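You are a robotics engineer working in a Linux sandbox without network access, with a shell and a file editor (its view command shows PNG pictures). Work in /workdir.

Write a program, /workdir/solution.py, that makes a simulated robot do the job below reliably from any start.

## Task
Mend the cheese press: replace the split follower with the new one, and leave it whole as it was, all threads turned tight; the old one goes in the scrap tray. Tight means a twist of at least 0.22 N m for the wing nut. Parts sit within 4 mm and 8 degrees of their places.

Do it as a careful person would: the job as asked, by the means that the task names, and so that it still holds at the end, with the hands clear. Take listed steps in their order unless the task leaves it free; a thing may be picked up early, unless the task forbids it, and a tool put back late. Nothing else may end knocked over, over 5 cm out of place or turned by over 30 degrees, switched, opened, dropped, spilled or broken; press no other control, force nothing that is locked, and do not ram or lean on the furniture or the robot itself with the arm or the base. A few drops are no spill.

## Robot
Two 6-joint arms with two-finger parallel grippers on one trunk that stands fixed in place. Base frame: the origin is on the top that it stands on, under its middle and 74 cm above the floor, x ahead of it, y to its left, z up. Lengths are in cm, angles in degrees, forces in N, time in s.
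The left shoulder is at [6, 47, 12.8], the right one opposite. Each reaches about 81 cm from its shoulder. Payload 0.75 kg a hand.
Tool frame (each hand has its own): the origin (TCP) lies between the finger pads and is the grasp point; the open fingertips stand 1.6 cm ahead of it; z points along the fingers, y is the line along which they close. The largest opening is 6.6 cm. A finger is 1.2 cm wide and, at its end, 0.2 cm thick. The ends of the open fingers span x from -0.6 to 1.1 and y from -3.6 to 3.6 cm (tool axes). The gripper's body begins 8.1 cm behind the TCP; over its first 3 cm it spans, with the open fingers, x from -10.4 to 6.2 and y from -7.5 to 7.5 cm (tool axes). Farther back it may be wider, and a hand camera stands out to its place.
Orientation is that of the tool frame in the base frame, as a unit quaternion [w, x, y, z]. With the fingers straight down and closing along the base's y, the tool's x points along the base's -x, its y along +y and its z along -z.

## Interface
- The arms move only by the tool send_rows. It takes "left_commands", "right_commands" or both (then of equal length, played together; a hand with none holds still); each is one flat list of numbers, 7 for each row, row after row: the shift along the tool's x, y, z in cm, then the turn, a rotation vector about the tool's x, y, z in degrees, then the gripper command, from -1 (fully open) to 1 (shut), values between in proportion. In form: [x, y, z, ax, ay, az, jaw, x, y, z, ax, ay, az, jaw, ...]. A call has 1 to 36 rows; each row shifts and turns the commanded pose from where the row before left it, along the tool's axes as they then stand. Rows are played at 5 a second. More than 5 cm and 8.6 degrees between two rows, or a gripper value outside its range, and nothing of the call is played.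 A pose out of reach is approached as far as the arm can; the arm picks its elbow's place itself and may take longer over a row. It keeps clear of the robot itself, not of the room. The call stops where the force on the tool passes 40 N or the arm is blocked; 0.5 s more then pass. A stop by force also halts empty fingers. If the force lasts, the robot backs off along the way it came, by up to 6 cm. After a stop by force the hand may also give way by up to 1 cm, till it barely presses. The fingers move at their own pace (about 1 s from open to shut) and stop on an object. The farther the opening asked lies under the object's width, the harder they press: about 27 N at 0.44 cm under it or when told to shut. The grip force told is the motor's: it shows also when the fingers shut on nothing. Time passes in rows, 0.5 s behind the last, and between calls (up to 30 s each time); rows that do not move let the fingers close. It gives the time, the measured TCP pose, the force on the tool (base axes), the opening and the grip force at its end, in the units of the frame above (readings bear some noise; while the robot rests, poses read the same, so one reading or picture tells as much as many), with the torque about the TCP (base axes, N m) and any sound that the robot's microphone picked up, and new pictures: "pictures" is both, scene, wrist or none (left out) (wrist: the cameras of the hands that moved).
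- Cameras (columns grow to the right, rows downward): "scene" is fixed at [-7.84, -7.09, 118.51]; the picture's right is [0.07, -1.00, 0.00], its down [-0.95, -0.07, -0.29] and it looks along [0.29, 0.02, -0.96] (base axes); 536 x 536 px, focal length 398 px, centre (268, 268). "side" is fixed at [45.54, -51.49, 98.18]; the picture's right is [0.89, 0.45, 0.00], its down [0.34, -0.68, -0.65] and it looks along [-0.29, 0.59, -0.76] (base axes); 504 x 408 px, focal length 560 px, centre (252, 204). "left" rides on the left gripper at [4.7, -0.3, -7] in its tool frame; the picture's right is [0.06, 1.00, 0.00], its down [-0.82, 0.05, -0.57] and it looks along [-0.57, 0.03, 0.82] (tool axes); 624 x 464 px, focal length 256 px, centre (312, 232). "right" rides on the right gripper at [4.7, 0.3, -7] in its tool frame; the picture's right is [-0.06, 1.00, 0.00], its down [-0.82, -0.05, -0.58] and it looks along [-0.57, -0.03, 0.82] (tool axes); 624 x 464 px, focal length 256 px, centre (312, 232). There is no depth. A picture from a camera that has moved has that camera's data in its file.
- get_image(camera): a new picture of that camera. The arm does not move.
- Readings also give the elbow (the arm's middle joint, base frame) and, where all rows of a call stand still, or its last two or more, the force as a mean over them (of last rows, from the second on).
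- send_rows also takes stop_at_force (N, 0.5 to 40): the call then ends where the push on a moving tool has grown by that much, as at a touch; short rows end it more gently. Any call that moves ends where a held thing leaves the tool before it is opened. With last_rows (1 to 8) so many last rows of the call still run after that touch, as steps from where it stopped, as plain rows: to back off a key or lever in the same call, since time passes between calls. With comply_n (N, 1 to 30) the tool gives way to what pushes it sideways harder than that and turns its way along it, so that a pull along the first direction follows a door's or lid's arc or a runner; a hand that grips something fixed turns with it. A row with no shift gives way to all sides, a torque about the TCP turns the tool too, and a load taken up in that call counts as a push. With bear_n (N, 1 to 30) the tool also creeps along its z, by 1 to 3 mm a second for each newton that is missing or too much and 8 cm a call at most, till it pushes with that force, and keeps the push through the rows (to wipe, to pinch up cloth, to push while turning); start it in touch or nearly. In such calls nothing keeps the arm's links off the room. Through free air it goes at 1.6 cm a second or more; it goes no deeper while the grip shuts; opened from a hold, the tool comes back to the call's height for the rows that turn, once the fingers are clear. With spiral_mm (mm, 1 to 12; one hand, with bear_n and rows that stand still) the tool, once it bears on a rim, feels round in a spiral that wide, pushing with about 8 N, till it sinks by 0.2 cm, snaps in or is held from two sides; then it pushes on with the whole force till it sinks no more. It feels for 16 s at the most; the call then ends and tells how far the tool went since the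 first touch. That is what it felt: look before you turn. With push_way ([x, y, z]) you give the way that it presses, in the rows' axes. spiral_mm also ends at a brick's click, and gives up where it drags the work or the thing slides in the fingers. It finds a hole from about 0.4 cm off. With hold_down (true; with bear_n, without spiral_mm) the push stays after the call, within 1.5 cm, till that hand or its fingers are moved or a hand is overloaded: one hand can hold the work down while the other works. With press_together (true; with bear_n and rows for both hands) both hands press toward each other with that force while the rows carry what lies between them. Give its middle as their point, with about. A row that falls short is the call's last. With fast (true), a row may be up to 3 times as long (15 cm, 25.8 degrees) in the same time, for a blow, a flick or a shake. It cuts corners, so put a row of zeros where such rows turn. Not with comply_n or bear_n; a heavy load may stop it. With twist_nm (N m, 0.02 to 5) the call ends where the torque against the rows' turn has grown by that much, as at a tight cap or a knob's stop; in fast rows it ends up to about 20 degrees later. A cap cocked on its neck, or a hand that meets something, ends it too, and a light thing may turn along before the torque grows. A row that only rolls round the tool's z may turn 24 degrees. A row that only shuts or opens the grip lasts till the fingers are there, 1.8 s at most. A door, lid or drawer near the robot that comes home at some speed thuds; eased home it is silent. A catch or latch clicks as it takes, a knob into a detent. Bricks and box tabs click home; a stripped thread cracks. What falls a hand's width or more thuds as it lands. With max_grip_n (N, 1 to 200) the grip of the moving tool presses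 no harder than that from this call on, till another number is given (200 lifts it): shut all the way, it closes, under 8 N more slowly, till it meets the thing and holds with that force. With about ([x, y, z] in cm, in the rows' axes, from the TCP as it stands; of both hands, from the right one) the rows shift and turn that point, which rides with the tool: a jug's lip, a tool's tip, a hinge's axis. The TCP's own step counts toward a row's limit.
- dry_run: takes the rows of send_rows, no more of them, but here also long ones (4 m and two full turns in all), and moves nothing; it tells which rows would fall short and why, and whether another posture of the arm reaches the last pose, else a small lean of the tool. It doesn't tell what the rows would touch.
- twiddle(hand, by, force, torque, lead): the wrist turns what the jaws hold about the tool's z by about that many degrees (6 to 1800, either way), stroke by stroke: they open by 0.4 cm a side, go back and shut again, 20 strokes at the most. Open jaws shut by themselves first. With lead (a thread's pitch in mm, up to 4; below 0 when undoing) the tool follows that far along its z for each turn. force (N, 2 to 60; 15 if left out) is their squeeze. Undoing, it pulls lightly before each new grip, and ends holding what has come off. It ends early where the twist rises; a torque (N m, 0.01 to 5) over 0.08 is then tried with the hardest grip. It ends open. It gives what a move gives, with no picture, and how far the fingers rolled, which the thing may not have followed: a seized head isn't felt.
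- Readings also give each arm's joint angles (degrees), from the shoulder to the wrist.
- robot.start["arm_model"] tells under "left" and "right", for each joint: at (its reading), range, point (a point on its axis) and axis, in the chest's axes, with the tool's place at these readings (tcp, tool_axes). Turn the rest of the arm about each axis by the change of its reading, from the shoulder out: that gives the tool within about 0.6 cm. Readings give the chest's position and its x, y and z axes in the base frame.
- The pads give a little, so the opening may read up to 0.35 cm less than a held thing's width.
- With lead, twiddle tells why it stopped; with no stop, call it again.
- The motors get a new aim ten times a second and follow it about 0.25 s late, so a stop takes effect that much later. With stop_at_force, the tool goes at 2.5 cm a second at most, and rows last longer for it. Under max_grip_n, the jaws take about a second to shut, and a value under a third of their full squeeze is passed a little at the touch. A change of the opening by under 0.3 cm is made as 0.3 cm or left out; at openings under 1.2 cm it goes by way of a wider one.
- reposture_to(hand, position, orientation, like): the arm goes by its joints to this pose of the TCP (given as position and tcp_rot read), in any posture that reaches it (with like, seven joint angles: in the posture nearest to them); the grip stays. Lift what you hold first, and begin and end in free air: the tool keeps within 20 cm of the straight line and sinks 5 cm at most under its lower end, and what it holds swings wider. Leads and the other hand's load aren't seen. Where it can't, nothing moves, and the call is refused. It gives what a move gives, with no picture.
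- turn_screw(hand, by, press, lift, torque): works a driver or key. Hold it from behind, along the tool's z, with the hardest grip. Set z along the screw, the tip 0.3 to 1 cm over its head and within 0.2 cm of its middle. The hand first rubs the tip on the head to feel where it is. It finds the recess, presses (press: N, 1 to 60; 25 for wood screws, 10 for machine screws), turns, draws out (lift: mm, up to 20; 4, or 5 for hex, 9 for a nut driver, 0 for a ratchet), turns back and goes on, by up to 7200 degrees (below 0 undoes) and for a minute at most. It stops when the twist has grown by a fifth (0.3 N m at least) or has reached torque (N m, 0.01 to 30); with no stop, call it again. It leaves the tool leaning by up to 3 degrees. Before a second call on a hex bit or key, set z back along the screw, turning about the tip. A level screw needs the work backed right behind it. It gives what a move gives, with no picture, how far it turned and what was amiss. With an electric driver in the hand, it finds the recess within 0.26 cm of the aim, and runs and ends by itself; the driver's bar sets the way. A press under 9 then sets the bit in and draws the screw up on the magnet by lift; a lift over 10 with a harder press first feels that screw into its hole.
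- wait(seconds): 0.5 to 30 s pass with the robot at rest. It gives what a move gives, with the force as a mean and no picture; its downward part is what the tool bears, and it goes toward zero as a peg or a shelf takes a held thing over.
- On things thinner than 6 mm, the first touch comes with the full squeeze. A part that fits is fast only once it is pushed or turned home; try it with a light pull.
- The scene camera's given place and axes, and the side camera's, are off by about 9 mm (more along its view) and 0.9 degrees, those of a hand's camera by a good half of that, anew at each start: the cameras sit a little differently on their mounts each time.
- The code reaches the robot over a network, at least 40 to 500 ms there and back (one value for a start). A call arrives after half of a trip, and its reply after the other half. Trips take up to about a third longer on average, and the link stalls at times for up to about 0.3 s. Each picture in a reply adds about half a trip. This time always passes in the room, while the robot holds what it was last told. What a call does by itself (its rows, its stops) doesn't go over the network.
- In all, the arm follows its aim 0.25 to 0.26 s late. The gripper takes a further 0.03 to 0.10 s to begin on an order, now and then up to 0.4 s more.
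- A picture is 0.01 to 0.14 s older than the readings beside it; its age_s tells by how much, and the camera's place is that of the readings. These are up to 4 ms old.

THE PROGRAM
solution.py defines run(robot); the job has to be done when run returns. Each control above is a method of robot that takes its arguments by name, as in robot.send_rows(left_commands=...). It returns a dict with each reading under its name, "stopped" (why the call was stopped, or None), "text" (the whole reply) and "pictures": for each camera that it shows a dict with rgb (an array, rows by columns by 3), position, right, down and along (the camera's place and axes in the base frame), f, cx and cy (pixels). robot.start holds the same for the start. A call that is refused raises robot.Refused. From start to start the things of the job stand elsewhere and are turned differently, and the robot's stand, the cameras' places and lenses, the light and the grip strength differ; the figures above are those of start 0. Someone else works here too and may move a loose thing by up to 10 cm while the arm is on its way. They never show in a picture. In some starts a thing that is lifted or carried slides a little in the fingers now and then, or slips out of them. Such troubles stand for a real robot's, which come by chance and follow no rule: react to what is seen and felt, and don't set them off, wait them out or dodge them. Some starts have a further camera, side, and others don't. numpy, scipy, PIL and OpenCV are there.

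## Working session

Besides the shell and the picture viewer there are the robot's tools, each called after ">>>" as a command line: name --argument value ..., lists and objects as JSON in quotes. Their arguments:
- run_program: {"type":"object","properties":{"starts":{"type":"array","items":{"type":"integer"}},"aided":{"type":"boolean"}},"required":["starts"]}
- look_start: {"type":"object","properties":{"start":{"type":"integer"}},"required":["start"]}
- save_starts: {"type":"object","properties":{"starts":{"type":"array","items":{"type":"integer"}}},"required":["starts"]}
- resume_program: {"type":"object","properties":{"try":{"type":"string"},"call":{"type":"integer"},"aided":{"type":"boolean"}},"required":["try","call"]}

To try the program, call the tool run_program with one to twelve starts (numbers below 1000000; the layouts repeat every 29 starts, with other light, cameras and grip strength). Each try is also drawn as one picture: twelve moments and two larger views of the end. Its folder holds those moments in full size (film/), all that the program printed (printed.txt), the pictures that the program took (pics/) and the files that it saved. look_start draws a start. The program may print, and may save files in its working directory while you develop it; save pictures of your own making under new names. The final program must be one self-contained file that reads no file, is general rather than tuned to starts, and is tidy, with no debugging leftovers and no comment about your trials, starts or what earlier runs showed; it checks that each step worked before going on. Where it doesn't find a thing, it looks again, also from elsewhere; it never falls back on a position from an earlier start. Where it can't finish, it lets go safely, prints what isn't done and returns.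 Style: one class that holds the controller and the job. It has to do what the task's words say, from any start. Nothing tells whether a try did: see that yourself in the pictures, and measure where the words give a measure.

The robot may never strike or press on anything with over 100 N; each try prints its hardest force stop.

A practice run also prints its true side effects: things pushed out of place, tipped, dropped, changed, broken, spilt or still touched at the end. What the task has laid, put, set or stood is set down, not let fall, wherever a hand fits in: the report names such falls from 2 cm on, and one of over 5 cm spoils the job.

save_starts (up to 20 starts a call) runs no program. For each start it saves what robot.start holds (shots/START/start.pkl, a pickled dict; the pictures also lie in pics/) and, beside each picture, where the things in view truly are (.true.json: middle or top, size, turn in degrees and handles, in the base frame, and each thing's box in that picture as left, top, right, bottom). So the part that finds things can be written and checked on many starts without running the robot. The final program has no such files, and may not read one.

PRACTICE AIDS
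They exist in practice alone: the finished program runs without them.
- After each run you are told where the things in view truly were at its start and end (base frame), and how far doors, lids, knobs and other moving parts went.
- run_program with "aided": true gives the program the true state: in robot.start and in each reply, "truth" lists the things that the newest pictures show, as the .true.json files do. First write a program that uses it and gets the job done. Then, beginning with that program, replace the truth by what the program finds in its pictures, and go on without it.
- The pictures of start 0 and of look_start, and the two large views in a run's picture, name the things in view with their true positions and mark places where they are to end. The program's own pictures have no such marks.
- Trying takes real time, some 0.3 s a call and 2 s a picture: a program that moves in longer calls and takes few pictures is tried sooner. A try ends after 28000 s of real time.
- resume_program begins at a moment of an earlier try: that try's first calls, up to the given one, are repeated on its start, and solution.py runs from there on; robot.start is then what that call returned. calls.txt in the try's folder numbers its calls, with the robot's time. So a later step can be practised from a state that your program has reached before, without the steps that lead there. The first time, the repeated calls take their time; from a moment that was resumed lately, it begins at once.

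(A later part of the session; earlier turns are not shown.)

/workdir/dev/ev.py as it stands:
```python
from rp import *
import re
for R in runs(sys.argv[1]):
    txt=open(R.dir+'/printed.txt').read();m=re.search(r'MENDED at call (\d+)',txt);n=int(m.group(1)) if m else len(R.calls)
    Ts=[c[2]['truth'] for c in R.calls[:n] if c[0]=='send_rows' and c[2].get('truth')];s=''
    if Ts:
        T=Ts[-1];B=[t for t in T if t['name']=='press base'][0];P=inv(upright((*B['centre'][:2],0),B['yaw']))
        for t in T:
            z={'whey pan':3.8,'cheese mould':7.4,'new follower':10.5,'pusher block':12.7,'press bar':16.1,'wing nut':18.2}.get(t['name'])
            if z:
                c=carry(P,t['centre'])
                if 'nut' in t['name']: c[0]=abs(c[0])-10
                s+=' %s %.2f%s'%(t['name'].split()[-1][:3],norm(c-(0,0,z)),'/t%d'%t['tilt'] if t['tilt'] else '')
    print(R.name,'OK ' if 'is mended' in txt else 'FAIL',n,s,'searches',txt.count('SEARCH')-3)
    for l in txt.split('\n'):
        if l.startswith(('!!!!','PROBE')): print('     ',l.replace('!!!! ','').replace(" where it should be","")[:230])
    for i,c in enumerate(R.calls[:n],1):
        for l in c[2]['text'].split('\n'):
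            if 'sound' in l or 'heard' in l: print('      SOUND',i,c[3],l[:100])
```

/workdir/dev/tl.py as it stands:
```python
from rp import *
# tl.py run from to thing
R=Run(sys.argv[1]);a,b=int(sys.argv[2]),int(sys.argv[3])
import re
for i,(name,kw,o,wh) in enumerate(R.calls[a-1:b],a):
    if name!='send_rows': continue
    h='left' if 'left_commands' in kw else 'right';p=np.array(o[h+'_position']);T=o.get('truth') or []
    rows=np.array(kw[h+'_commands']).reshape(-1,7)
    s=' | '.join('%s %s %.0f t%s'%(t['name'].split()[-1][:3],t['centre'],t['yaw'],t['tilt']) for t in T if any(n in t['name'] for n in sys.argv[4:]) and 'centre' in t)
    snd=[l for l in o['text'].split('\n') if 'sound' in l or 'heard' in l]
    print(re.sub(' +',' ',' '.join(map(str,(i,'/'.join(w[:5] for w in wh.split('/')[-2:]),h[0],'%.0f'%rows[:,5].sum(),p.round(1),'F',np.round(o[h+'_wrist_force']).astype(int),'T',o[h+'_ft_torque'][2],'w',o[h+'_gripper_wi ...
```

>>> run_program --starts '[33,34,39,51,54,42,59,56,32,38,41,43]' --aided true

```text
start 33: the program ran to its end; ended at 1154 s after 585 calls; force stops 0; side effects: none; picture: runs/020_start33/film.png
truly, at the start (base frame, cm): press base middle [17.8, -5.9, 9.3], turned -88.0 degrees; whey pan middle [17.8, -5.9, 3.8], turned -88.0 degrees; cheese mould middle [17.8, -5.9, 7.4], turned -88.0 degrees; new follower middle [4.4, 28.4, 1.6], turned 64.0 degrees; pusher block middle [17.8, -5.9, 12.7], turned -88.0 degrees; press bar middle [17.8, -5.9, 16.1], turned -88.0 degrees; wing nut middle [17.5, 4.1, 18.2], turned -88.0 degrees; wing nut middle [18.1, -15.9, 18.2], turned -88.0 degrees; split follower middle [17.8, -5.9, 10.5], turned -88.0 degrees; scrap top [21.0, 23.0, 0.4], turned -90.0 degrees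; leaflet middle [45.7, 3.3, 13.3], turned -94.0 degrees; scrap tray middle [21.0, 23.0, 1.3], turned -90.0 degrees
truly, at the end (base frame, cm): press base middle [17.8, -5.8, 9.3], turned -88.0 degrees; whey pan middle [17.8, -5.8, 3.8], turned -88.0 degrees; cheese mould middle [17.8, -5.8, 7.4], turned -88.0 degrees; new follower middle [17.8, -5.8, 10.5], turned 65.0 degrees; pusher block middle [17.9, -5.7, 12.7], turned -91.0 degrees; press bar middle [17.9, -5.7, 16.1], turned -88.0 degrees; wing nut middle [17.4, 4.2, 18.2], turned 35.0 degrees; wing nut middle [18.2, -15.8, 18.2], turned 50.0 degrees; split follower middle [21.1, 23.1, 2.0], turned -90.0 degrees; scrap top [21.0, 23.0, 0.4], turned -90.0 degrees; scrap tray middle [21.0, 23.0, 1.3], turned -90.0 degrees

start 34: the program ran to its end; ended at 1179 s after 599 calls; force stops 0; side effects: none; picture: runs/020_start34/film.png
truly, at the start (base frame, cm): press base middle [18.2, -12.9, 9.3], turned -108.0 degrees; whey pan middle [18.2, -12.9, 3.8], turned -108.0 degrees; cheese mould middle [18.2, -12.9, 7.4], turned -108.0 degrees; new follower middle [2.8, 29.4, 1.6], turned 27.0 degrees; pusher block middle [18.2, -12.9, 12.7], turned -108.0 degrees; press bar middle [18.2, -12.9, 16.1], turned -108.0 degrees; wing nut middle [21.4, -3.4, 18.2], turned -108.0 degrees; wing nut middle [15.1, -22.4, 18.2], turned -108.0 degrees; split follower middle [18.2, -12.9, 10.5], turned -108.0 degrees; scrap top [21.0, 23.0, 0.4], turned -90.0 degrees; scrap tray middle [21.0, 23.0, 1.3], turned -90.0 degrees; leaflet middle [48.9, 12.5, 13.3], turned -82.0 degrees
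truly, at the end (base frame, cm): press base middle [18.2, -12.8, 9.3], turned -108.0 degrees; whey pan middle [18.2, -12.8, 3.8], turned -108.0 degrees; cheese mould middle [18.2, -12.8, 7.4], turned -108.0 degrees; new follower middle [18.3, -12.9, 10.5], turned -167.0 degrees; pusher block middle [18.3, -12.7, 12.7], turned -106.0 degrees; press bar middle [18.2, -12.9, 16.1], turned -109.0 degrees; wing nut middle [21.3, -3.3, 18.2], turned 25.0 degrees; wing nut middle [15.1, -22.3, 18.2], turned 14.0 degrees; split follower middle [21.9, 24.1, 2.0], turned -139.0 degrees; scrap top [21.0, 23.0, 0.4], turned -90.0 degrees; scrap tray middle [21.0, 23.0, 1.3], turned -90.0 degrees

start 39: the program ran to its end; ended at 1326 s after 599 calls; force stops 0; side effects: none; picture: runs/020_start39/film.png
truly, at the start (base frame, cm): press base middle [1.3, -20.8, 9.3], turned -98.0 degrees; whey pan middle [1.3, -20.8, 3.8], turned -98.0 degrees; cheese mould middle [1.3, -20.8, 7.4], turned -98.0 degrees; new follower middle [-16.8, 10.6, 1.6], turned 40.0 degrees; pusher block middle [1.3, -20.8, 12.7], turned -98.0 degrees; press bar middle [1.3, -20.8, 16.1], turned -98.0 degrees; wing nut middle [2.6, -10.9, 18.2], turned -98.0 degrees; wing nut middle [0.0, -30.7, 18.2], turned -98.0 degrees; split follower middle [1.3, -20.8, 10.5], turned -98.0 degrees; scrap top [1.0, 23.0, 0.4], turned -90.0 degrees; leaflet middle [24.8, 19.2, 13.3], turned -94.0 degrees
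truly, at the end (base frame, cm): press base middle [1.4, -20.9, 9.3], turned -98.0 degrees; whey pan middle [1.4, -20.9, 3.8], turned -98.0 degrees; cheese mould middle [1.4, -20.9, 7.4], turned -98.0 degrees; new follower middle [1.4, -21.0, 10.5], turned -54.0 degrees; pusher block middle [1.4, -21.1, 12.7], turned -162.0 degrees; press bar middle [1.5, -20.9, 16.1], turned -98.0 degrees; wing nut middle [2.8, -11.0, 18.2], turned -65.0 degrees; wing nut middle [0.1, -30.8, 18.2], turned 87.0 degrees; split follower middle [0.9, 23.3, 2.0], turned -17.0 degrees; scrap top [1.0, 23.0, 0.4], turned -90.0 degrees; leaflet middle [24.8, 19.2, 13.3], turned -94.0 degrees

start 51: the program ran to its end; ended at 1051 s after 594 calls; force stops 0; side effects: none; picture: runs/020_start51/film.png
truly, at the start (base frame, cm): press base middle [10.9, 26.2, 9.3], turned 32.0 degrees; whey pan middle [10.9, 26.2, 3.8], turned 32.0 degrees; cheese mould middle [10.9, 26.2, 7.4], turned 32.0 degrees; new follower middle [20.2, 4.0, 1.6], turned 87.0 degrees; pusher block middle [10.9, 26.2, 12.7], turned 32.0 degrees; press bar middle [10.9, 26.2, 16.1], turned 32.0 degrees; wing nut middle [2.5, 20.8, 18.2], turned 32.0 degrees; wing nut middle [19.4, 31.5, 18.2], turned 32.0 degrees; split follower middle [10.9, 26.2, 10.5], turned 32.0 degrees; scrap top [4.0, -18.0, 0.4], turned 90.0 degrees
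truly, at the end (base frame, cm): press base middle [10.9, 26.4, 9.3], turned 33.0 degrees; whey pan middle [10.9, 26.4, 3.8], turned 33.0 degrees; cheese mould middle [10.9, 26.4, 7.4], turned 33.0 degrees; new follower middle [10.8, 26.3, 10.5], turned 42.0 degrees; pusher block middle [10.9, 26.3, 12.7], turned 29.0 degrees; press bar middle [10.8, 26.3, 16.1], turned 32.0 degrees; wing nut middle [2.4, 21.0, 18.2], turned 42.0 degrees; wing nut middle [19.3, 31.8, 18.2], turned 129.0 degrees; split follower middle [3.9, -18.2, 2.0], turned 74.0 degrees; scrap top [4.0, -18.0, 0.4], turned 90.0 degrees

start 54: the program ran to its end; ended at 1310 s after 625 calls; force stops 0; side effects: none; picture: runs/020_start54/film.png
truly, at the start (base frame, cm): press base middle [20.3, 16.2, 9.3], turned 84.0 degrees; whey pan middle [20.3, 16.2, 3.8], turned 84.0 degrees; cheese mould middle [20.3, 16.2, 7.4], turned 84.0 degrees; new follower middle [21.9, -18.3, 1.6], turned -98.0 degrees; pusher block middle [20.3, 16.2, 12.7], turned 84.0 degrees; press bar middle [20.3, 16.2, 16.1], turned 84.0 degrees; wing nut middle [19.2, 6.2, 18.2], turned 84.0 degrees; wing nut middle [21.4, 26.1, 18.2], turned 84.0 degrees; split follower middle [20.3, 16.2, 10.5], turned 84.0 degrees; scrap top [4.0, -18.0, 0.4], turned 90.0 degrees
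truly, at the end (base frame, cm): press base middle [20.2, 16.2, 9.3], turned 84.0 degrees; whey pan middle [20.2, 16.2, 3.8], turned 84.0 degrees; cheese mould middle [20.2, 16.2, 7.4], turned 84.0 degrees; new follower middle [20.2, 16.2, 10.5], turned -78.0 degrees; pusher block middle [20.2, 16.2, 12.7], turned 73.0 degrees; press bar middle [20.2, 16.1, 16.1], turned 84.0 degrees; wing nut middle [19.1, 6.3, 18.2], turned -88.0 degrees; wing nut middle [21.3, 26.2, 18.2], turned 126.0 degrees; split follower middle [3.9, -18.0, 2.0], turned 91.0 degrees; scrap top [4.0, -18.0, 0.4], turned 90.0 degrees

start 42: the program ran to its end; ended at 1275 s after 579 calls; force stops 0; side effects: none; picture: runs/020_start42/film.png
truly, at the start (base frame, cm): press base middle [10.7, 22.0, 9.3], turned 148.0 degrees; whey pan middle [10.7, 22.0, 3.8], turned 148.0 degrees; cheese mould middle [10.7, 22.0, 7.4], turned 148.0 degrees; new follower middle [16.8, -3.5, 1.6], turned -32.0 degrees; pusher block middle [10.7, 22.0, 12.7], turned 148.0 degrees; press bar middle [10.7, 22.0, 16.1], turned 148.0 degrees; wing nut middle [19.2, 16.6, 18.2], turned 148.0 degrees; wing nut middle [2.2, 27.3, 18.2], turned 148.0 degrees; split follower middle [10.7, 22.0, 10.5], turned 148.0 degrees; scrap top [9.0, -23.0, 0.4], turned 90.0 degrees
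truly, at the end (base frame, cm): press base middle [10.7, 22.1, 9.3], turned 148.0 degrees; whey pan middle [10.7, 22.1, 3.8], turned 148.0 degrees; cheese mould middle [10.7, 22.0, 7.4], turned 148.0 degrees; new follower middle [10.7, 22.0, 10.5], turned -62.0 degrees; pusher block middle [10.7, 22.0, 12.7], turned 163.0 degrees; press bar middle [10.7, 22.0, 16.1], turned 148.0 degrees; wing nut middle [19.2, 16.8, 18.2], turned -70.0 degrees; wing nut middle [2.3, 27.4, 18.2], turned -137.0 degrees; split follower middle [9.0, -23.2, 2.0], turned -150.0 degrees; scrap top [9.0, -23.0, 0.4], turned 90.0 degrees; scrap tray middle [9.0, -23.0, 1.3], turned 90.0 degrees

start 59: the program ran to its end; ended at 1275 s after 664 calls; force stops 0; side effects: none; picture: runs/020_start59/film.png
truly, at the start (base frame, cm): press base middle [19.6, 11.7, 9.3], turned 93.0 degrees; whey pan middle [19.6, 11.7, 3.8], turned 93.0 degrees; cheese mould middle [19.6, 11.7, 7.4], turned 93.0 degrees; new follower middle [21.8, -20.4, 1.6], turned 35.0 degrees; pusher block middle [19.6, 11.7, 12.7], turned 93.0 degrees; press bar middle [19.6, 11.7, 16.1], turned 93.0 degrees; wing nut middle [20.2, 1.7, 18.2], turned 93.0 degrees; wing nut middle [19.1, 21.6, 18.2], turned 93.0 degrees; split follower middle [19.6, 11.7, 10.5], turned 93.0 degrees; scrap top [4.0, -23.0, 0.4], turned 90.0 degrees
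truly, at the end (base frame, cm): press base middle [19.6, 11.8, 9.3], turned 94.0 degrees; whey pan middle [19.6, 11.8, 3.8], turned 94.0 degrees; cheese mould middle [19.6, 11.8, 7.4], turned 94.0 degrees; new follower middle [19.4, 11.7, 10.5], turned -118.0 degrees; pusher block middle [19.4, 11.8, 12.7], turned 93.0 degrees; press bar middle [19.6, 11.7, 16.1], turned 94.0 degrees; wing nut middle [20.3, 1.8, 18.2], turned 173.0 degrees; wing nut middle [19.0, 21.8, 18.2], turned -69.0 degrees; split follower middle [4.2, -22.9, 2.0], turned 33.0 degrees; scrap top [4.0, -23.0, 0.4], turned 90.0 degrees

start 56: the program ran to its end; ended at 1111 s after 620 calls; force stops 0; side effects: none; picture: runs/020_start56/film.png
truly, at the start (base frame, cm): press base middle [16.5, 8.0, 9.3], turned 87.0 degrees; whey pan middle [16.5, 8.0, 3.8], turned 87.0 degrees; cheese mould middle [16.5, 8.0, 7.4], turned 87.0 degrees; new follower middle [24.8, -16.7, 1.6], turned -14.0 degrees; pusher block middle [16.5, 8.0, 12.7], turned 87.0 degrees; press bar middle [16.5, 8.0, 16.1], turned 87.0 degrees; wing nut middle [15.9, -2.0, 18.2], turned 87.0 degrees; wing nut middle [17.1, 18.0, 18.2], turned 87.0 degrees; split follower middle [16.5, 8.0, 10.5], turned 87.0 degrees; scrap top [4.0, -18.0, 0.4], turned 90.0 degrees; scrap tray middle [4.0, -18.0, 1.3], turned 90.0 degrees
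truly, at the end (base frame, cm): press base middle [16.5, 7.9, 9.3], turned 87.0 degrees; whey pan middle [16.5, 7.9, 3.8], turned 87.0 degrees; cheese mould middle [16.5, 7.9, 7.4], turned 87.0 degrees; new follower middle [16.6, 8.0, 10.5], turned -14.0 degrees; pusher block middle [16.5, 7.9, 12.7], turned 107.0 degrees; press bar middle [16.6, 7.8, 16.1], turned 86.0 degrees; wing nut middle [15.9, -2.0, 18.2], turned 159.0 degrees; wing nut middle [17.1, 17.9, 18.2], turned -65.0 degrees; split follower middle [3.0, -18.3, 2.0], turned 135.0 degrees; scrap top [4.0, -18.0, 0.4], turned 90.0 degrees

start 32: the program ran to its end; ended at 1266 s after 655 calls; force stops 0; side effects: none; picture: runs/020_start32/film.png
truly, at the start (base frame, cm): press base middle [10.9, 21.6, 9.3], turned 127.0 degrees; whey pan middle [10.9, 21.6, 3.8], turned 127.0 degrees; cheese mould middle [10.9, 21.6, 7.4], turned 127.0 degrees; new follower middle [22.8, -19.0, 1.6], turned 49.0 degrees; pusher block middle [10.9, 21.6, 12.7], turned 127.0 degrees; press bar middle [10.9, 21.6, 16.1], turned 127.0 degrees; wing nut middle [16.9, 13.6, 18.2], turned 127.0 degrees; wing nut middle [4.9, 29.6, 18.2], turned 127.0 degrees; split follower middle [10.9, 21.6, 10.5], turned 127.0 degrees; scrap top [4.0, -18.0, 0.4], turned 90.0 degrees
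truly, at the end (base frame, cm): press base middle [10.9, 21.7, 9.3], turned 127.0 degrees; whey pan middle [10.9, 21.7, 3.8], turned 127.0 degrees; cheese mould middle [10.9, 21.7, 7.4], turned 127.0 degrees; new follower middle [10.9, 21.7, 10.5], turned -27.0 degrees; pusher block middle [10.9, 21.7, 12.7], turned -32.0 degrees; press bar middle [10.9, 21.7, 16.1], turned 127.0 degrees; wing nut middle [16.8, 13.7, 18.2], turned -65.0 degrees; wing nut middle [4.9, 29.7, 18.2], turned -145.0 degrees; split follower middle [3.9, -18.1, 2.0], turned 135.0 degrees; scrap top [4.0, -18.0, 0.4], turned 90.0 degrees

start 38: the program ran to its end; ended at 1132 s after 565 calls; force stops 0; side effects: none; picture: runs/020_start38/film.png
truly, at the start (base frame, cm): press base middle [16.5, 10.5, 9.3], turned 89.0 degrees; whey pan middle [16.5, 10.5, 3.8], turned 89.0 degrees; cheese mould middle [16.5, 10.5, 7.4], turned 89.0 degrees; new follower middle [25.0, -14.1, 1.6], turned 83.0 degrees; pusher block middle [16.5, 10.5, 12.7], turned 89.0 degrees; press bar middle [16.5, 10.5, 16.1], turned 89.0 degrees; wing nut middle [16.4, 0.5, 18.2], turned 89.0 degrees; wing nut middle [16.7, 20.5, 18.2], turned 89.0 degrees; split follower middle [16.5, 10.5, 10.5], turned 89.0 degrees; scrap top [4.0, -18.0, 0.4], turned 90.0 degrees
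truly, at the end (base frame, cm): press base middle [16.5, 10.5, 9.3], turned 89.0 degrees; whey pan middle [16.5, 10.5, 3.8], turned 89.0 degrees; cheese mould middle [16.5, 10.4, 7.4], turned 89.0 degrees; new follower middle [16.6, 10.4, 10.5], turned 82.0 degrees; pusher block middle [16.5, 10.3, 12.7], turned 148.0 degrees; press bar middle [16.5, 10.4, 16.1], turned 89.0 degrees; wing nut middle [16.3, 0.5, 18.2], turned 160.0 degrees; wing nut middle [16.7, 20.5, 18.2], turned -73.0 degrees; split follower middle [3.8, -18.7, 2.0], turned 140.0 degrees; scrap top [4.0, -18.0, 0.4], turned 90.0 degrees

start 41: the program ran to its end; ended at 1198 s after 591 calls; force stops 0; side effects: none; picture: runs/020_start41/film.png
truly, at the start (base frame, cm): press base middle [19.0, -6.1, 9.3], turned -71.0 degrees; whey pan middle [19.0, -6.1, 3.8], turned -71.0 degrees; cheese mould middle [19.0, -6.1, 7.4], turned -71.0 degrees; new follower middle [1.8, 20.3, 1.6], turned 123.0 degrees; pusher block middle [19.0, -6.1, 12.7], turned -71.0 degrees; press bar middle [19.0, -6.1, 16.1], turned -71.0 degrees; wing nut middle [15.6, 3.3, 18.2], turned -71.0 degrees; wing nut middle [22.3, -15.5, 18.2], turned -71.0 degrees; split follower middle [19.0, -6.1, 10.5], turned -71.0 degrees; scrap top [21.0, 23.0, 0.4], turned -90.0 degrees; leaflet middle [46.5, 5.5, 13.3], turned -84.0 degrees; scrap tray middle [21.0, 23.0, 1.3], turned -90.0 degrees
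truly, at the end (base frame, cm): press base middle [19.0, -6.1, 9.3], turned -70.0 degrees; whey pan middle [19.0, -6.1, 3.8], turned -70.0 degrees; cheese mould middle [19.0, -6.1, 7.4], turned -70.0 degrees; new follower middle [19.0, -6.1, 10.5], turned 138.0 degrees; pusher block middle [19.1, -6.1, 12.7], turned -73.0 degrees; press bar middle [19.1, -6.1, 16.1], turned -70.0 degrees; wing nut middle [15.7, 3.3, 18.2], turned 89.0 degrees; wing nut middle [22.4, -15.5, 18.2], turned 49.0 degrees; split follower middle [21.1, 23.1, 2.0], turned -29.0 degrees; scrap top [21.0, 23.0, 0.4], turned -90.0 degrees; scrap tray middle [21.0, 23.0, 1.3], turned -90.0 degrees

start 43: the program ran to its end; ended at 1233 s after 620 calls; force stops 0; side effects: none; picture: runs/020_start43/film.png
truly, at the start (base frame, cm): press base middle [17.6, -7.7, 9.3], turned -96.0 degrees; whey pan middle [17.6, -7.7, 3.8], turned -96.0 degrees; cheese mould middle [17.6, -7.7, 7.4], turned -96.0 degrees; new follower middle [4.0, 25.2, 1.6], turned 31.0 degrees; pusher block middle [17.6, -7.7, 12.7], turned -96.0 degrees; press bar middle [17.6, -7.7, 16.1], turned -96.0 degrees; wing nut middle [18.5, 2.2, 18.2], turned -96.0 degrees; wing nut middle [16.6, -17.7, 18.2], turned -96.0 degrees; split follower middle [17.6, -7.7, 10.5], turned -96.0 degrees; scrap top [21.0, 23.0, 0.4], turned -90.0 degrees; leaflet middle [44.6, -2.9, 13.3], turned -84.0 degrees; scrap tray middle [21.0, 23.0, 1.3], turned -90.0 degrees
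truly, at the end (base frame, cm): press base middle [17.6, -7.7, 9.3], turned -96.0 degrees; whey pan middle [17.6, -7.7, 3.8], turned -96.0 degrees; cheese mould middle [17.6, -7.7, 7.4], turned -96.0 degrees; new follower middle [17.6, -7.7, 10.5], turned 76.0 degrees; pusher block middle [17.7, -7.6, 12.7], turned -108.0 degrees; press bar middle [17.7, -7.8, 16.1], turned -96.0 degrees; wing nut middle [18.6, 2.2, 18.2], turned 117.0 degrees; wing nut middle [16.7, -17.7, 18.2], turned -27.0 degrees; split follower middle [21.1, 23.0, 2.0], turned -90.0 degrees; scrap top [21.0, 23.0, 0.4], turned -90.0 degrees; scrap tray middle [21.0, 23.0, 1.3], turned -90.0 degrees
```

```bash
cd /workdir/dev; export OMP_NUM_THREADS=1; cp -r ../src ../src_bak_020; python3 ev.py '020*'; grep -h "^END" ../runs/020*/printed.txt; cat /tmp/pl.txt | cut -c1-250
```

```text
020_start32 OK  655  pan 0.00 mou 0.00 fol 0.00 blo 0.00 bar 0.00 nut 0.12 nut 0.02 searches 38
      Setback 332 the block slipped out of the fingers
020_start33 OK  585  pan 0.00 mou 0.00 fol 0.00 blo 0.14 bar 0.14 nut 0.05 nut 0.05 searches 4
020_start34 OK  599  pan 0.00 mou 0.00 fol 0.14 blo 0.14 bar 0.10 nut 0.01 nut 0.01 searches 3
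020_start38 OK  565  pan 0.00 mou 0.10 fol 0.14 blo 0.20 bar 0.10 nut 0.03 nut 0.03 searches 1
020_start39 OK  599  pan 0.00 mou 0.00 fol 0.10 blo 0.20 bar 0.10 nut 0.01 nut 0.09 searches 2
020_start41 OK  591  pan 0.00 mou 0.00 fol 0.00 blo 0.10 bar 0.10 nut 0.12 nut 0.02 searches 3
020_start42 OK  579  pan 0.00 mou 0.10 fol 0.10 blo 0.10 bar 0.10 nut 0.02 nut 0.08 searches 4
020_start43 OK  620  pan 0.00 mou 0.00 fol 0.00 blo 0.14 bar 0.14 nut 0.06 nut 0.16 searches 18
      Setback 479 the second nut isn't seen
020_start51 OK  594  pan 0.00 mou 0.00 fol 0.14 blo 0.10 bar 0.14 nut 0.12 nut 0.05 searches 3
020_start54 OK  625  pan 0.00 mou 0.00 fol 0.00 blo 0.00 bar 0.10 nut 0.07 nut 0.08 searches 14
      Setback 312 the new follower slipped out of the fingers
      Setback 364 the block isn't seen
020_start56 OK  620  pan 0.00 mou 0.00 fol 0.14 blo 0.00 bar 0.14 nut 0.12 nut 0.08 searches 4
020_start59 OK  664  pan 0.00 mou 0.00 fol 0.22 blo 0.20 bar 0.10 nut 0.02 nut 0.10 searches 17
      Setback 304 the new follower isn't seen
      Setback 398 the bar isn't seen
END clock 1266.0 real 1718 cpu 238 pictures 149
END clock 1153.7 real 1515 cpu 133 pictures 112
END clock 1179.3 real 1542 cpu 146 pictures 124
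END clock 1132.2 real 1447 cpu 110 pictures 112
END clock 1326.3 real 1657 cpu 146 pictures 123
END clock 1198.3 real 1495 cpu 132 pictures 113
END clock 1275.1 real 1604 cpu 141 pictures 119
END clock 1233.1 real 1587 cpu 161 pictures 116
END clock 1050.6 real 1390 cpu 119 pictures 118
END clock 1309.4 real 1667 cpu 164 pictures 131
END clock 1111.0 real 1434 cpu 117 pictures 112
END clock 1275.3 real 1641 cpu 162 pictures 138
 0 l0 l52 fir:l1/0m6 sec:l3/0m4 bar:l0/0m5 blo:l0/0m3 spl:l1/0m4:r1/0 new:lL7,4/3 blo:l0/0 bar:l0/0 fir:l0/0 sec:l0/0 44s
 1 l0 l0 fir:l3/0m6 sec:l0/0m6 bar:l0/0m5 blo:l0/0m6 spl:rL21,17/9 new:r0/0m3:lL7,5/3 blo:l0/0 bar:l0/0 fir:l0/3 sec:l0/0 39s
 2 r0 l0 fir:r1/0m5 sec:l0/0m5 bar:l0/0m6 blo:l0/0m6 spl:rL7,6/2 new:rL7,2/6 blo:l0/0 bar:l0/0 fir:r0/1 sec:l0/0 51s
 3 l0 l0 fir:l0/0m5 sec:l0/0m6 bar:l0/0m5 blo:l0/0m4 spl:l1/0m5:r0/0 new:r0/0m2:lL14,7/6 blo:l9/0 bar:l0/0 fir:l0/0 sec:l0/0 56s
 4 r0 l0 fir:r0/0m5 sec:l1/0m6 bar:r0/0m5 blo:r0/0m6 spl:lL7,7/2 new:lL7,4/7 blo:r0/0 bar:r0/0 fir:r0/0 sec:l0/1 54s
 5 r0 r0 fir:r2/0m15 sec:r0/0m6 bar:r0/0m6 blo:r0/0m6 spl:rL7,3/5m3:l1/0 new:l2/0m4:rL7,6/3 blo:r0/0 bar:r0/0 fir:r0/2 sec:r0/0 70s
 6 l0 l0 fir:l0/0m5 sec:l0/0m8 bar:l0/0m5 blo:l0/1m6 spl:l1/2m4:r0/0 new:r0/2m4:l1/0 blo:l1/0 bar:l0/0 fir:l0/0 sec:l0/0 49s
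 7 l0 l0 fir:l0/0m5 sec:l0/0m6 bar:l0/0m5 blo:l0/0m6 spl:l1/0m3:r2/0 new:lL7,5/3 blo:l0/0 bar:l0/0 fir:l0/0 sec:l0/0 56s
 8 l0 l14 fir:l1/0m3 sec:l0/1m3 bar:l0/0m5 blo:l0/0m3 spl:l1/0m3:rL14,7/5 new:l1/0 blo:l0/0 bar:l1/0 fir:l0/0 sec:l2/0 51s
 9 l0 l0 fir:l0/0m6 sec:l4/0m6 bar:l0/0m5 blo:l0/0m6 spl:rL21,14/9 new:rL21,8/14 blo:l0/0 bar:l0/0 fir:l0/0 sec:l0/4 40s
10 r-75 r0 fir:r3/0m6 sec:r0/0m6 bar:r7/0m6 blo:r2/0m6 spl:r2/2m2:lL21,24/9 new:l1/18m2:r26/5 blo:r0/2 bar:r0/7 fir:r0/2 sec:r0/0 70s
11 l0 l0 fir:l0/0m3 sec:l0/2m5 bar:l0/0m4 blo:l0/1m3 spl:l1/0m3:r2/0 new:l1/1 blo:l1/0 bar:l0/0 fir:l0/0 sec:l1/0 224s
12 r0 l0 fir:r0/0m6 sec:l1/0m6 bar:r0/0m5 blo:r0/0m6 spl:lL7,7/2 new:lL7,3/7 blo:r0/0 bar:r0/0 fir:r0/0 sec:l0/1 59s
13 l0 l0 fir:l0/0m6 sec:l0/0m6 bar:l0/0m5 blo:l0/0m5 spl:l1/2m4:r2/0 new:l1/2 blo:l0/0 bar:l0/0 fir:l0/0 sec:l0/0 62s
14 l0 r0 fir:l2/0m6 sec:r0/0m5 bar:r0/0m5 blo:r0/0m6 spl:lL14,8/5 new:lL14,5/8 blo:r1/0 bar:r0/0 fir:l1/2 sec:r0/0 229s
15 l67 l0 fir:l1/0m6 sec:l0/2m5 bar:l0/0m5 blo:l0/0m4 spl:l1/0m5:r0/0 new:r0/0m2:lL7,4/2 blo:l0/0 bar:l0/0 fir:l0/0 sec:l13/0 51s
16 l0 l0 fir:l0/0m6 sec:l0/0m5 bar:l0/0m5 blo:l0/0m6 spl:l1/1m6:r0/0 new:r0/0m4:lL14,8/6 blo:l0/0 bar:l0/0 fir:l0/0 sec:l0/0 72s
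17 l0 r0 fir:l0/0m9 sec:r2/0m5 bar:l0/0m5 blo:l0/0m6 spl:rL14,10/5 new:rL14,5/10 blo:l0/0 bar:l0/0 fir:l0/0 sec:r0/2 47s
18 l0 l0 fir:l0/0m5 sec:l0/0m6 bar:l0/0m5 blo:l0/0m6 spl:l2/1m4:r0/0 new:lL14,6/6 blo:l0/0 bar:l0/0 fir:l0/0 sec:l0/0 105s
19 l0 l0 fir:l0/0m5 sec:l0/0m6 bar:l0/0m5 blo:l0/1m6 spl:l1/2m2:r1/0 new:l3/0 blo:l1/0 bar:l0/0 fir:l0/0 sec:l0/0 57s
20 l0 l0 fir:l0/0m6 sec:l0/0m6 bar:l0/0m5 blo:l0/0m6 spl:l1/1m5:r0/0 new:lL21,16/9 blo:l0/0 bar:l0/0 fir:l0/0 sec:l0/0 48s
21 l75 l0 fir:l2/0m6 sec:l0/0m6 bar:l0/0m5 blo:l0/0m5 spl:l1/0m3:r1/0 new:lL7,7/3 blo:l0/0 bar:l0/0 fir:l0/1 sec:l0/0 114s
22 l0 l52 fir:l0/0m6 sec:l3/0m3 bar:l0/0m4 blo:l0/2m6 spl:lL7,2/5m3:r0/0 new:l0/0 blo:l2/0 bar:l0/0 fir:l3/0 sec:l0/0 54s
23 l0 l67 fir:l0/0m6 sec:l7/1m6 bar:l0/0m5 blo:l0/0m3 spl:l1/0m3:rL7,5/3 new:l1/1 blo:l0/0 bar:l0/0 fir:l0/0 sec:l1/0 108s
24 l0 l0 fir:l0/0m6 sec:l0/0m5 bar:l0/0m4 blo:l0/2m6 spl:l1/0m4:r1/0 new:lL14,8/5 blo:l2/0 bar:l0/0 fir:l0/0 sec:l0/0 150s
25 l0 l0 fir:l0/0m6 sec:l1/0m5 bar:l0/0m5 blo:l0/1m5 spl:l1/2m4:r0/0 new:r0/0m3:lL21,13/10 blo:l1/0 bar:l0/0 fir:l0/0 sec:l0/1 311s
26 l0 r0 fir:l2/0m6 sec:r0/0m7 bar:r1/0m5 blo:r0/0m6 spl:lL7,6/2 new:lL7,3/5 blo:r0/0 bar:r0/1 fir:l0/2 sec:r0/0 149s
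27 l0 r0 fir:l0/0m6 sec:r2/0m6 bar:l0/0m5 blo:l0/0m5 spl:rL14,8/5 new:rL14,5/9 blo:l0/0 bar:l0/0 fir:l0/0 sec:r0/2 81s
28 l0 l0 fir:l0/0m5 sec:l0/0m7 bar:l0/0m5 blo:l0/0m5 spl:l1/2m5:r0/0 new:r0/1m4:lL7,4/3 blo:l1/0 bar:l0/0 fir:l0/0 sec:l1/0 324s
```

```bash
cd /workdir/dev; export OMP_NUM_THREADS=1; grep -E "^TAKE|^!!!!" ../runs/020_start32/printed.txt; python3 tl.py '020*32' 330 400 'block' | cut -c1-150 | awk 'NR<8 || NR%4==0'; python3 tl.py '020*54' 310 314 'new f' | cut -c1-190
```

```text
TAKE 85 first nut ('left', 0, 0) (0, 0) to None [28.  6.  0.] tilt 0
TAKE 174 second nut ('left', 0, 0) (0, 0) to None [24. 54.  0.] tilt 0
TAKE 194 bar ('left', 0, 0) (0, 0) to None [28. 36.  0.] tilt 0
TAKE 214 block ('left', 345, 0) (0, 0) to None [21. 37.  0.] tilt 0
TAKE 234 split follower ('left', 330, 0) (0, 0) to None [19. -1.  0.] tilt 0
TAKE 255 split follower ('right', 120, 0) (0, 0) to tray [0.  0.  0.4] tilt 0
TAKE 278 new follower ('right', 75, 0) (0, 0) to None [19. -1.  0.] tilt 0
TAKE 296 new follower ('left', 345, 0) (0, 0) to base [-0. -0.  9.] tilt 0
TAKE 322 block ('left', 345, 0) (0, 0) to base [ 0.   0.  10.2] tilt 0
!!!! Setback 332 the block slipped out of the fingers
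TAKE 338 block ('left', 0, -31) (31, 0) to None [20.  2.  0.] tilt 90
TAKE 359 block ('left', 0, -31) (31, 0) to None [20.  2.  0.] tilt 180
TAKE 380 block ('left', 0, -31) (31, 0) to None [20.  2.  0.] tilt 90
TAKE 403 block ('left', 225, 0) (0, 0) to base [-0.   0.  10.2] tilt 0
TAKE 425 bar ('left', 0, 0) (0, 0) to base [-0.   0.  15.2] tilt 0
TAKE 450 first nut ('left', 0, 0) (0, 0) to base [10.    0.   17.75] tilt 0
TAKE 536 second nut ('left', 0, 0) (0, 0) to base [-10.    -0.    17.75] tilt 0
331 rise/move l 0 [21.1 37.1 6.3] F [0 0 -3] T 0.03 w 4.64 | blo [20.6 37.0 4.4] -165 t0 
332 reach/trave l 60 [21.1 37.2 20. ] F [0 0 -1] T 0.03 w 0.0 | blo [22.9 26.9 2.4] -48 t90 stopped in row 7 (left hand): the held thing left the tool
333 back_/grip l 0 [21.1 37.2 20. ] F [1 1 -1] T -0.01 w 6.59 | blo [22.9 26.9 2.4] -48 t90 
334 rise/move l 0 [21. 37.2 23.8] F [-4 3 -7] T 0.0 w 6.59 | blo [22.9 26.9 2.4] -48 t90 
335 reach/trave l 45 [18.1 39.6 14.5] F [1 -1 1] T 0.03 w 6.59 | blo [22.9 26.9 2.4] -48 t90 
337 reach/trave l 30 [22.1 29. 14. ] F [-1 0 -5] T 0.02 w 6.59 | blo [22.9 26.9 2.4] -48 t90 
339 reach/trave l -116 [23.5 27.2 10.3] F [1 -2 1] T -0.08 w 6.59 | blo [22.9 26.9 2.4] -48 t90 
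341 take/move l -0 [23.4 27.3 7.3] F [-1 -1 1] T -0.01 w 6.59 | blo [22.9 26.9 2.4] -48 t90 
347 reach/trave l 43 [20.9 2.3 7.4] F [0 0 -1] T -0.09 w 4.64 | blo [21.1 2.1 6.5] -131 t152 
352 lower/move l -0 [20.8 2.2 4.2] F [0 -11 0] T 0.21 w 4.64 | blo [20.9 2.0 3.3] -131 t152 
358 reach/trave l -30 [14.7 3.6 14.6] F [0 0 1] T 0.0 w 6.59 | blo [18.1 2.5 2.5] -145 t180 
365 take/grip l 0 [19. 2.7 3.2] F [-1 1 0] T -0.06 w 4.64 | blo [18.1 2.6 2.5] -145 t180 
371 lower/move l 0 [22. 2.4 5.9] F [0 6 -3] T -0.14 w 4.64 | blo [22.1 2.2 5.0] -125 t118 
376 rise/move l 0 [22.1 2.3 8.1] F [0 -6 0] T 0.18 w 6.55 | blo [19.4 0.7 2.4] 91 t90 
383 take/move l -1 [20.2 0.6 7.4] F [7 -12 1] T -0.14 w 6.55 | blo [19.4 0.7 2.4] 91 t90 
388 take/grip l 0 [20.2 0.8 3.2] F [2 -5 -1] T -0.01 w 4.72 | blo [19.4 0.8 2.4] -90 t90 
394 lower/move l 0 [20.9 2.4 6.3] F [-1 4 -3] T -0.13 w 4.72 | blo [21.1 2.2 5.4] 0 t27 
399 rise/move l -0 [20.9 2.4 8.1] F [-1 -1 -4] T -0.13 w 6.59 | blo [18.6 3.3 2.5] -1 t0 
310 take/grip l 0 [18.3 -5.6 2.8] F [3 -11 -1] T 0.0 w 2.06 | fol [18.6 -4.8 1.6] -158 t0 
312 rise/move l -0 [18.3 -5.7 4.8] F [3 -12 2] T 0.03 w 0.0 | fol [18.6 -4.8 1.6] -156 t0 stopped in row 7 (left hand): the held thing left the tool; the commanded pose is now the 
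313 back_/grip l 0 [18.3 -5.6 4.8] F [0 2 0] T 0.02 w 6.59 | fol [18.6 -4.8 1.6] -156 t0 
314 rise/move l -0 [18.3 -5.6 8.4] F [4 -17 3] T 0.06 w 6.59 | fol [18.6 -4.8 1.6] -156 t0 
```

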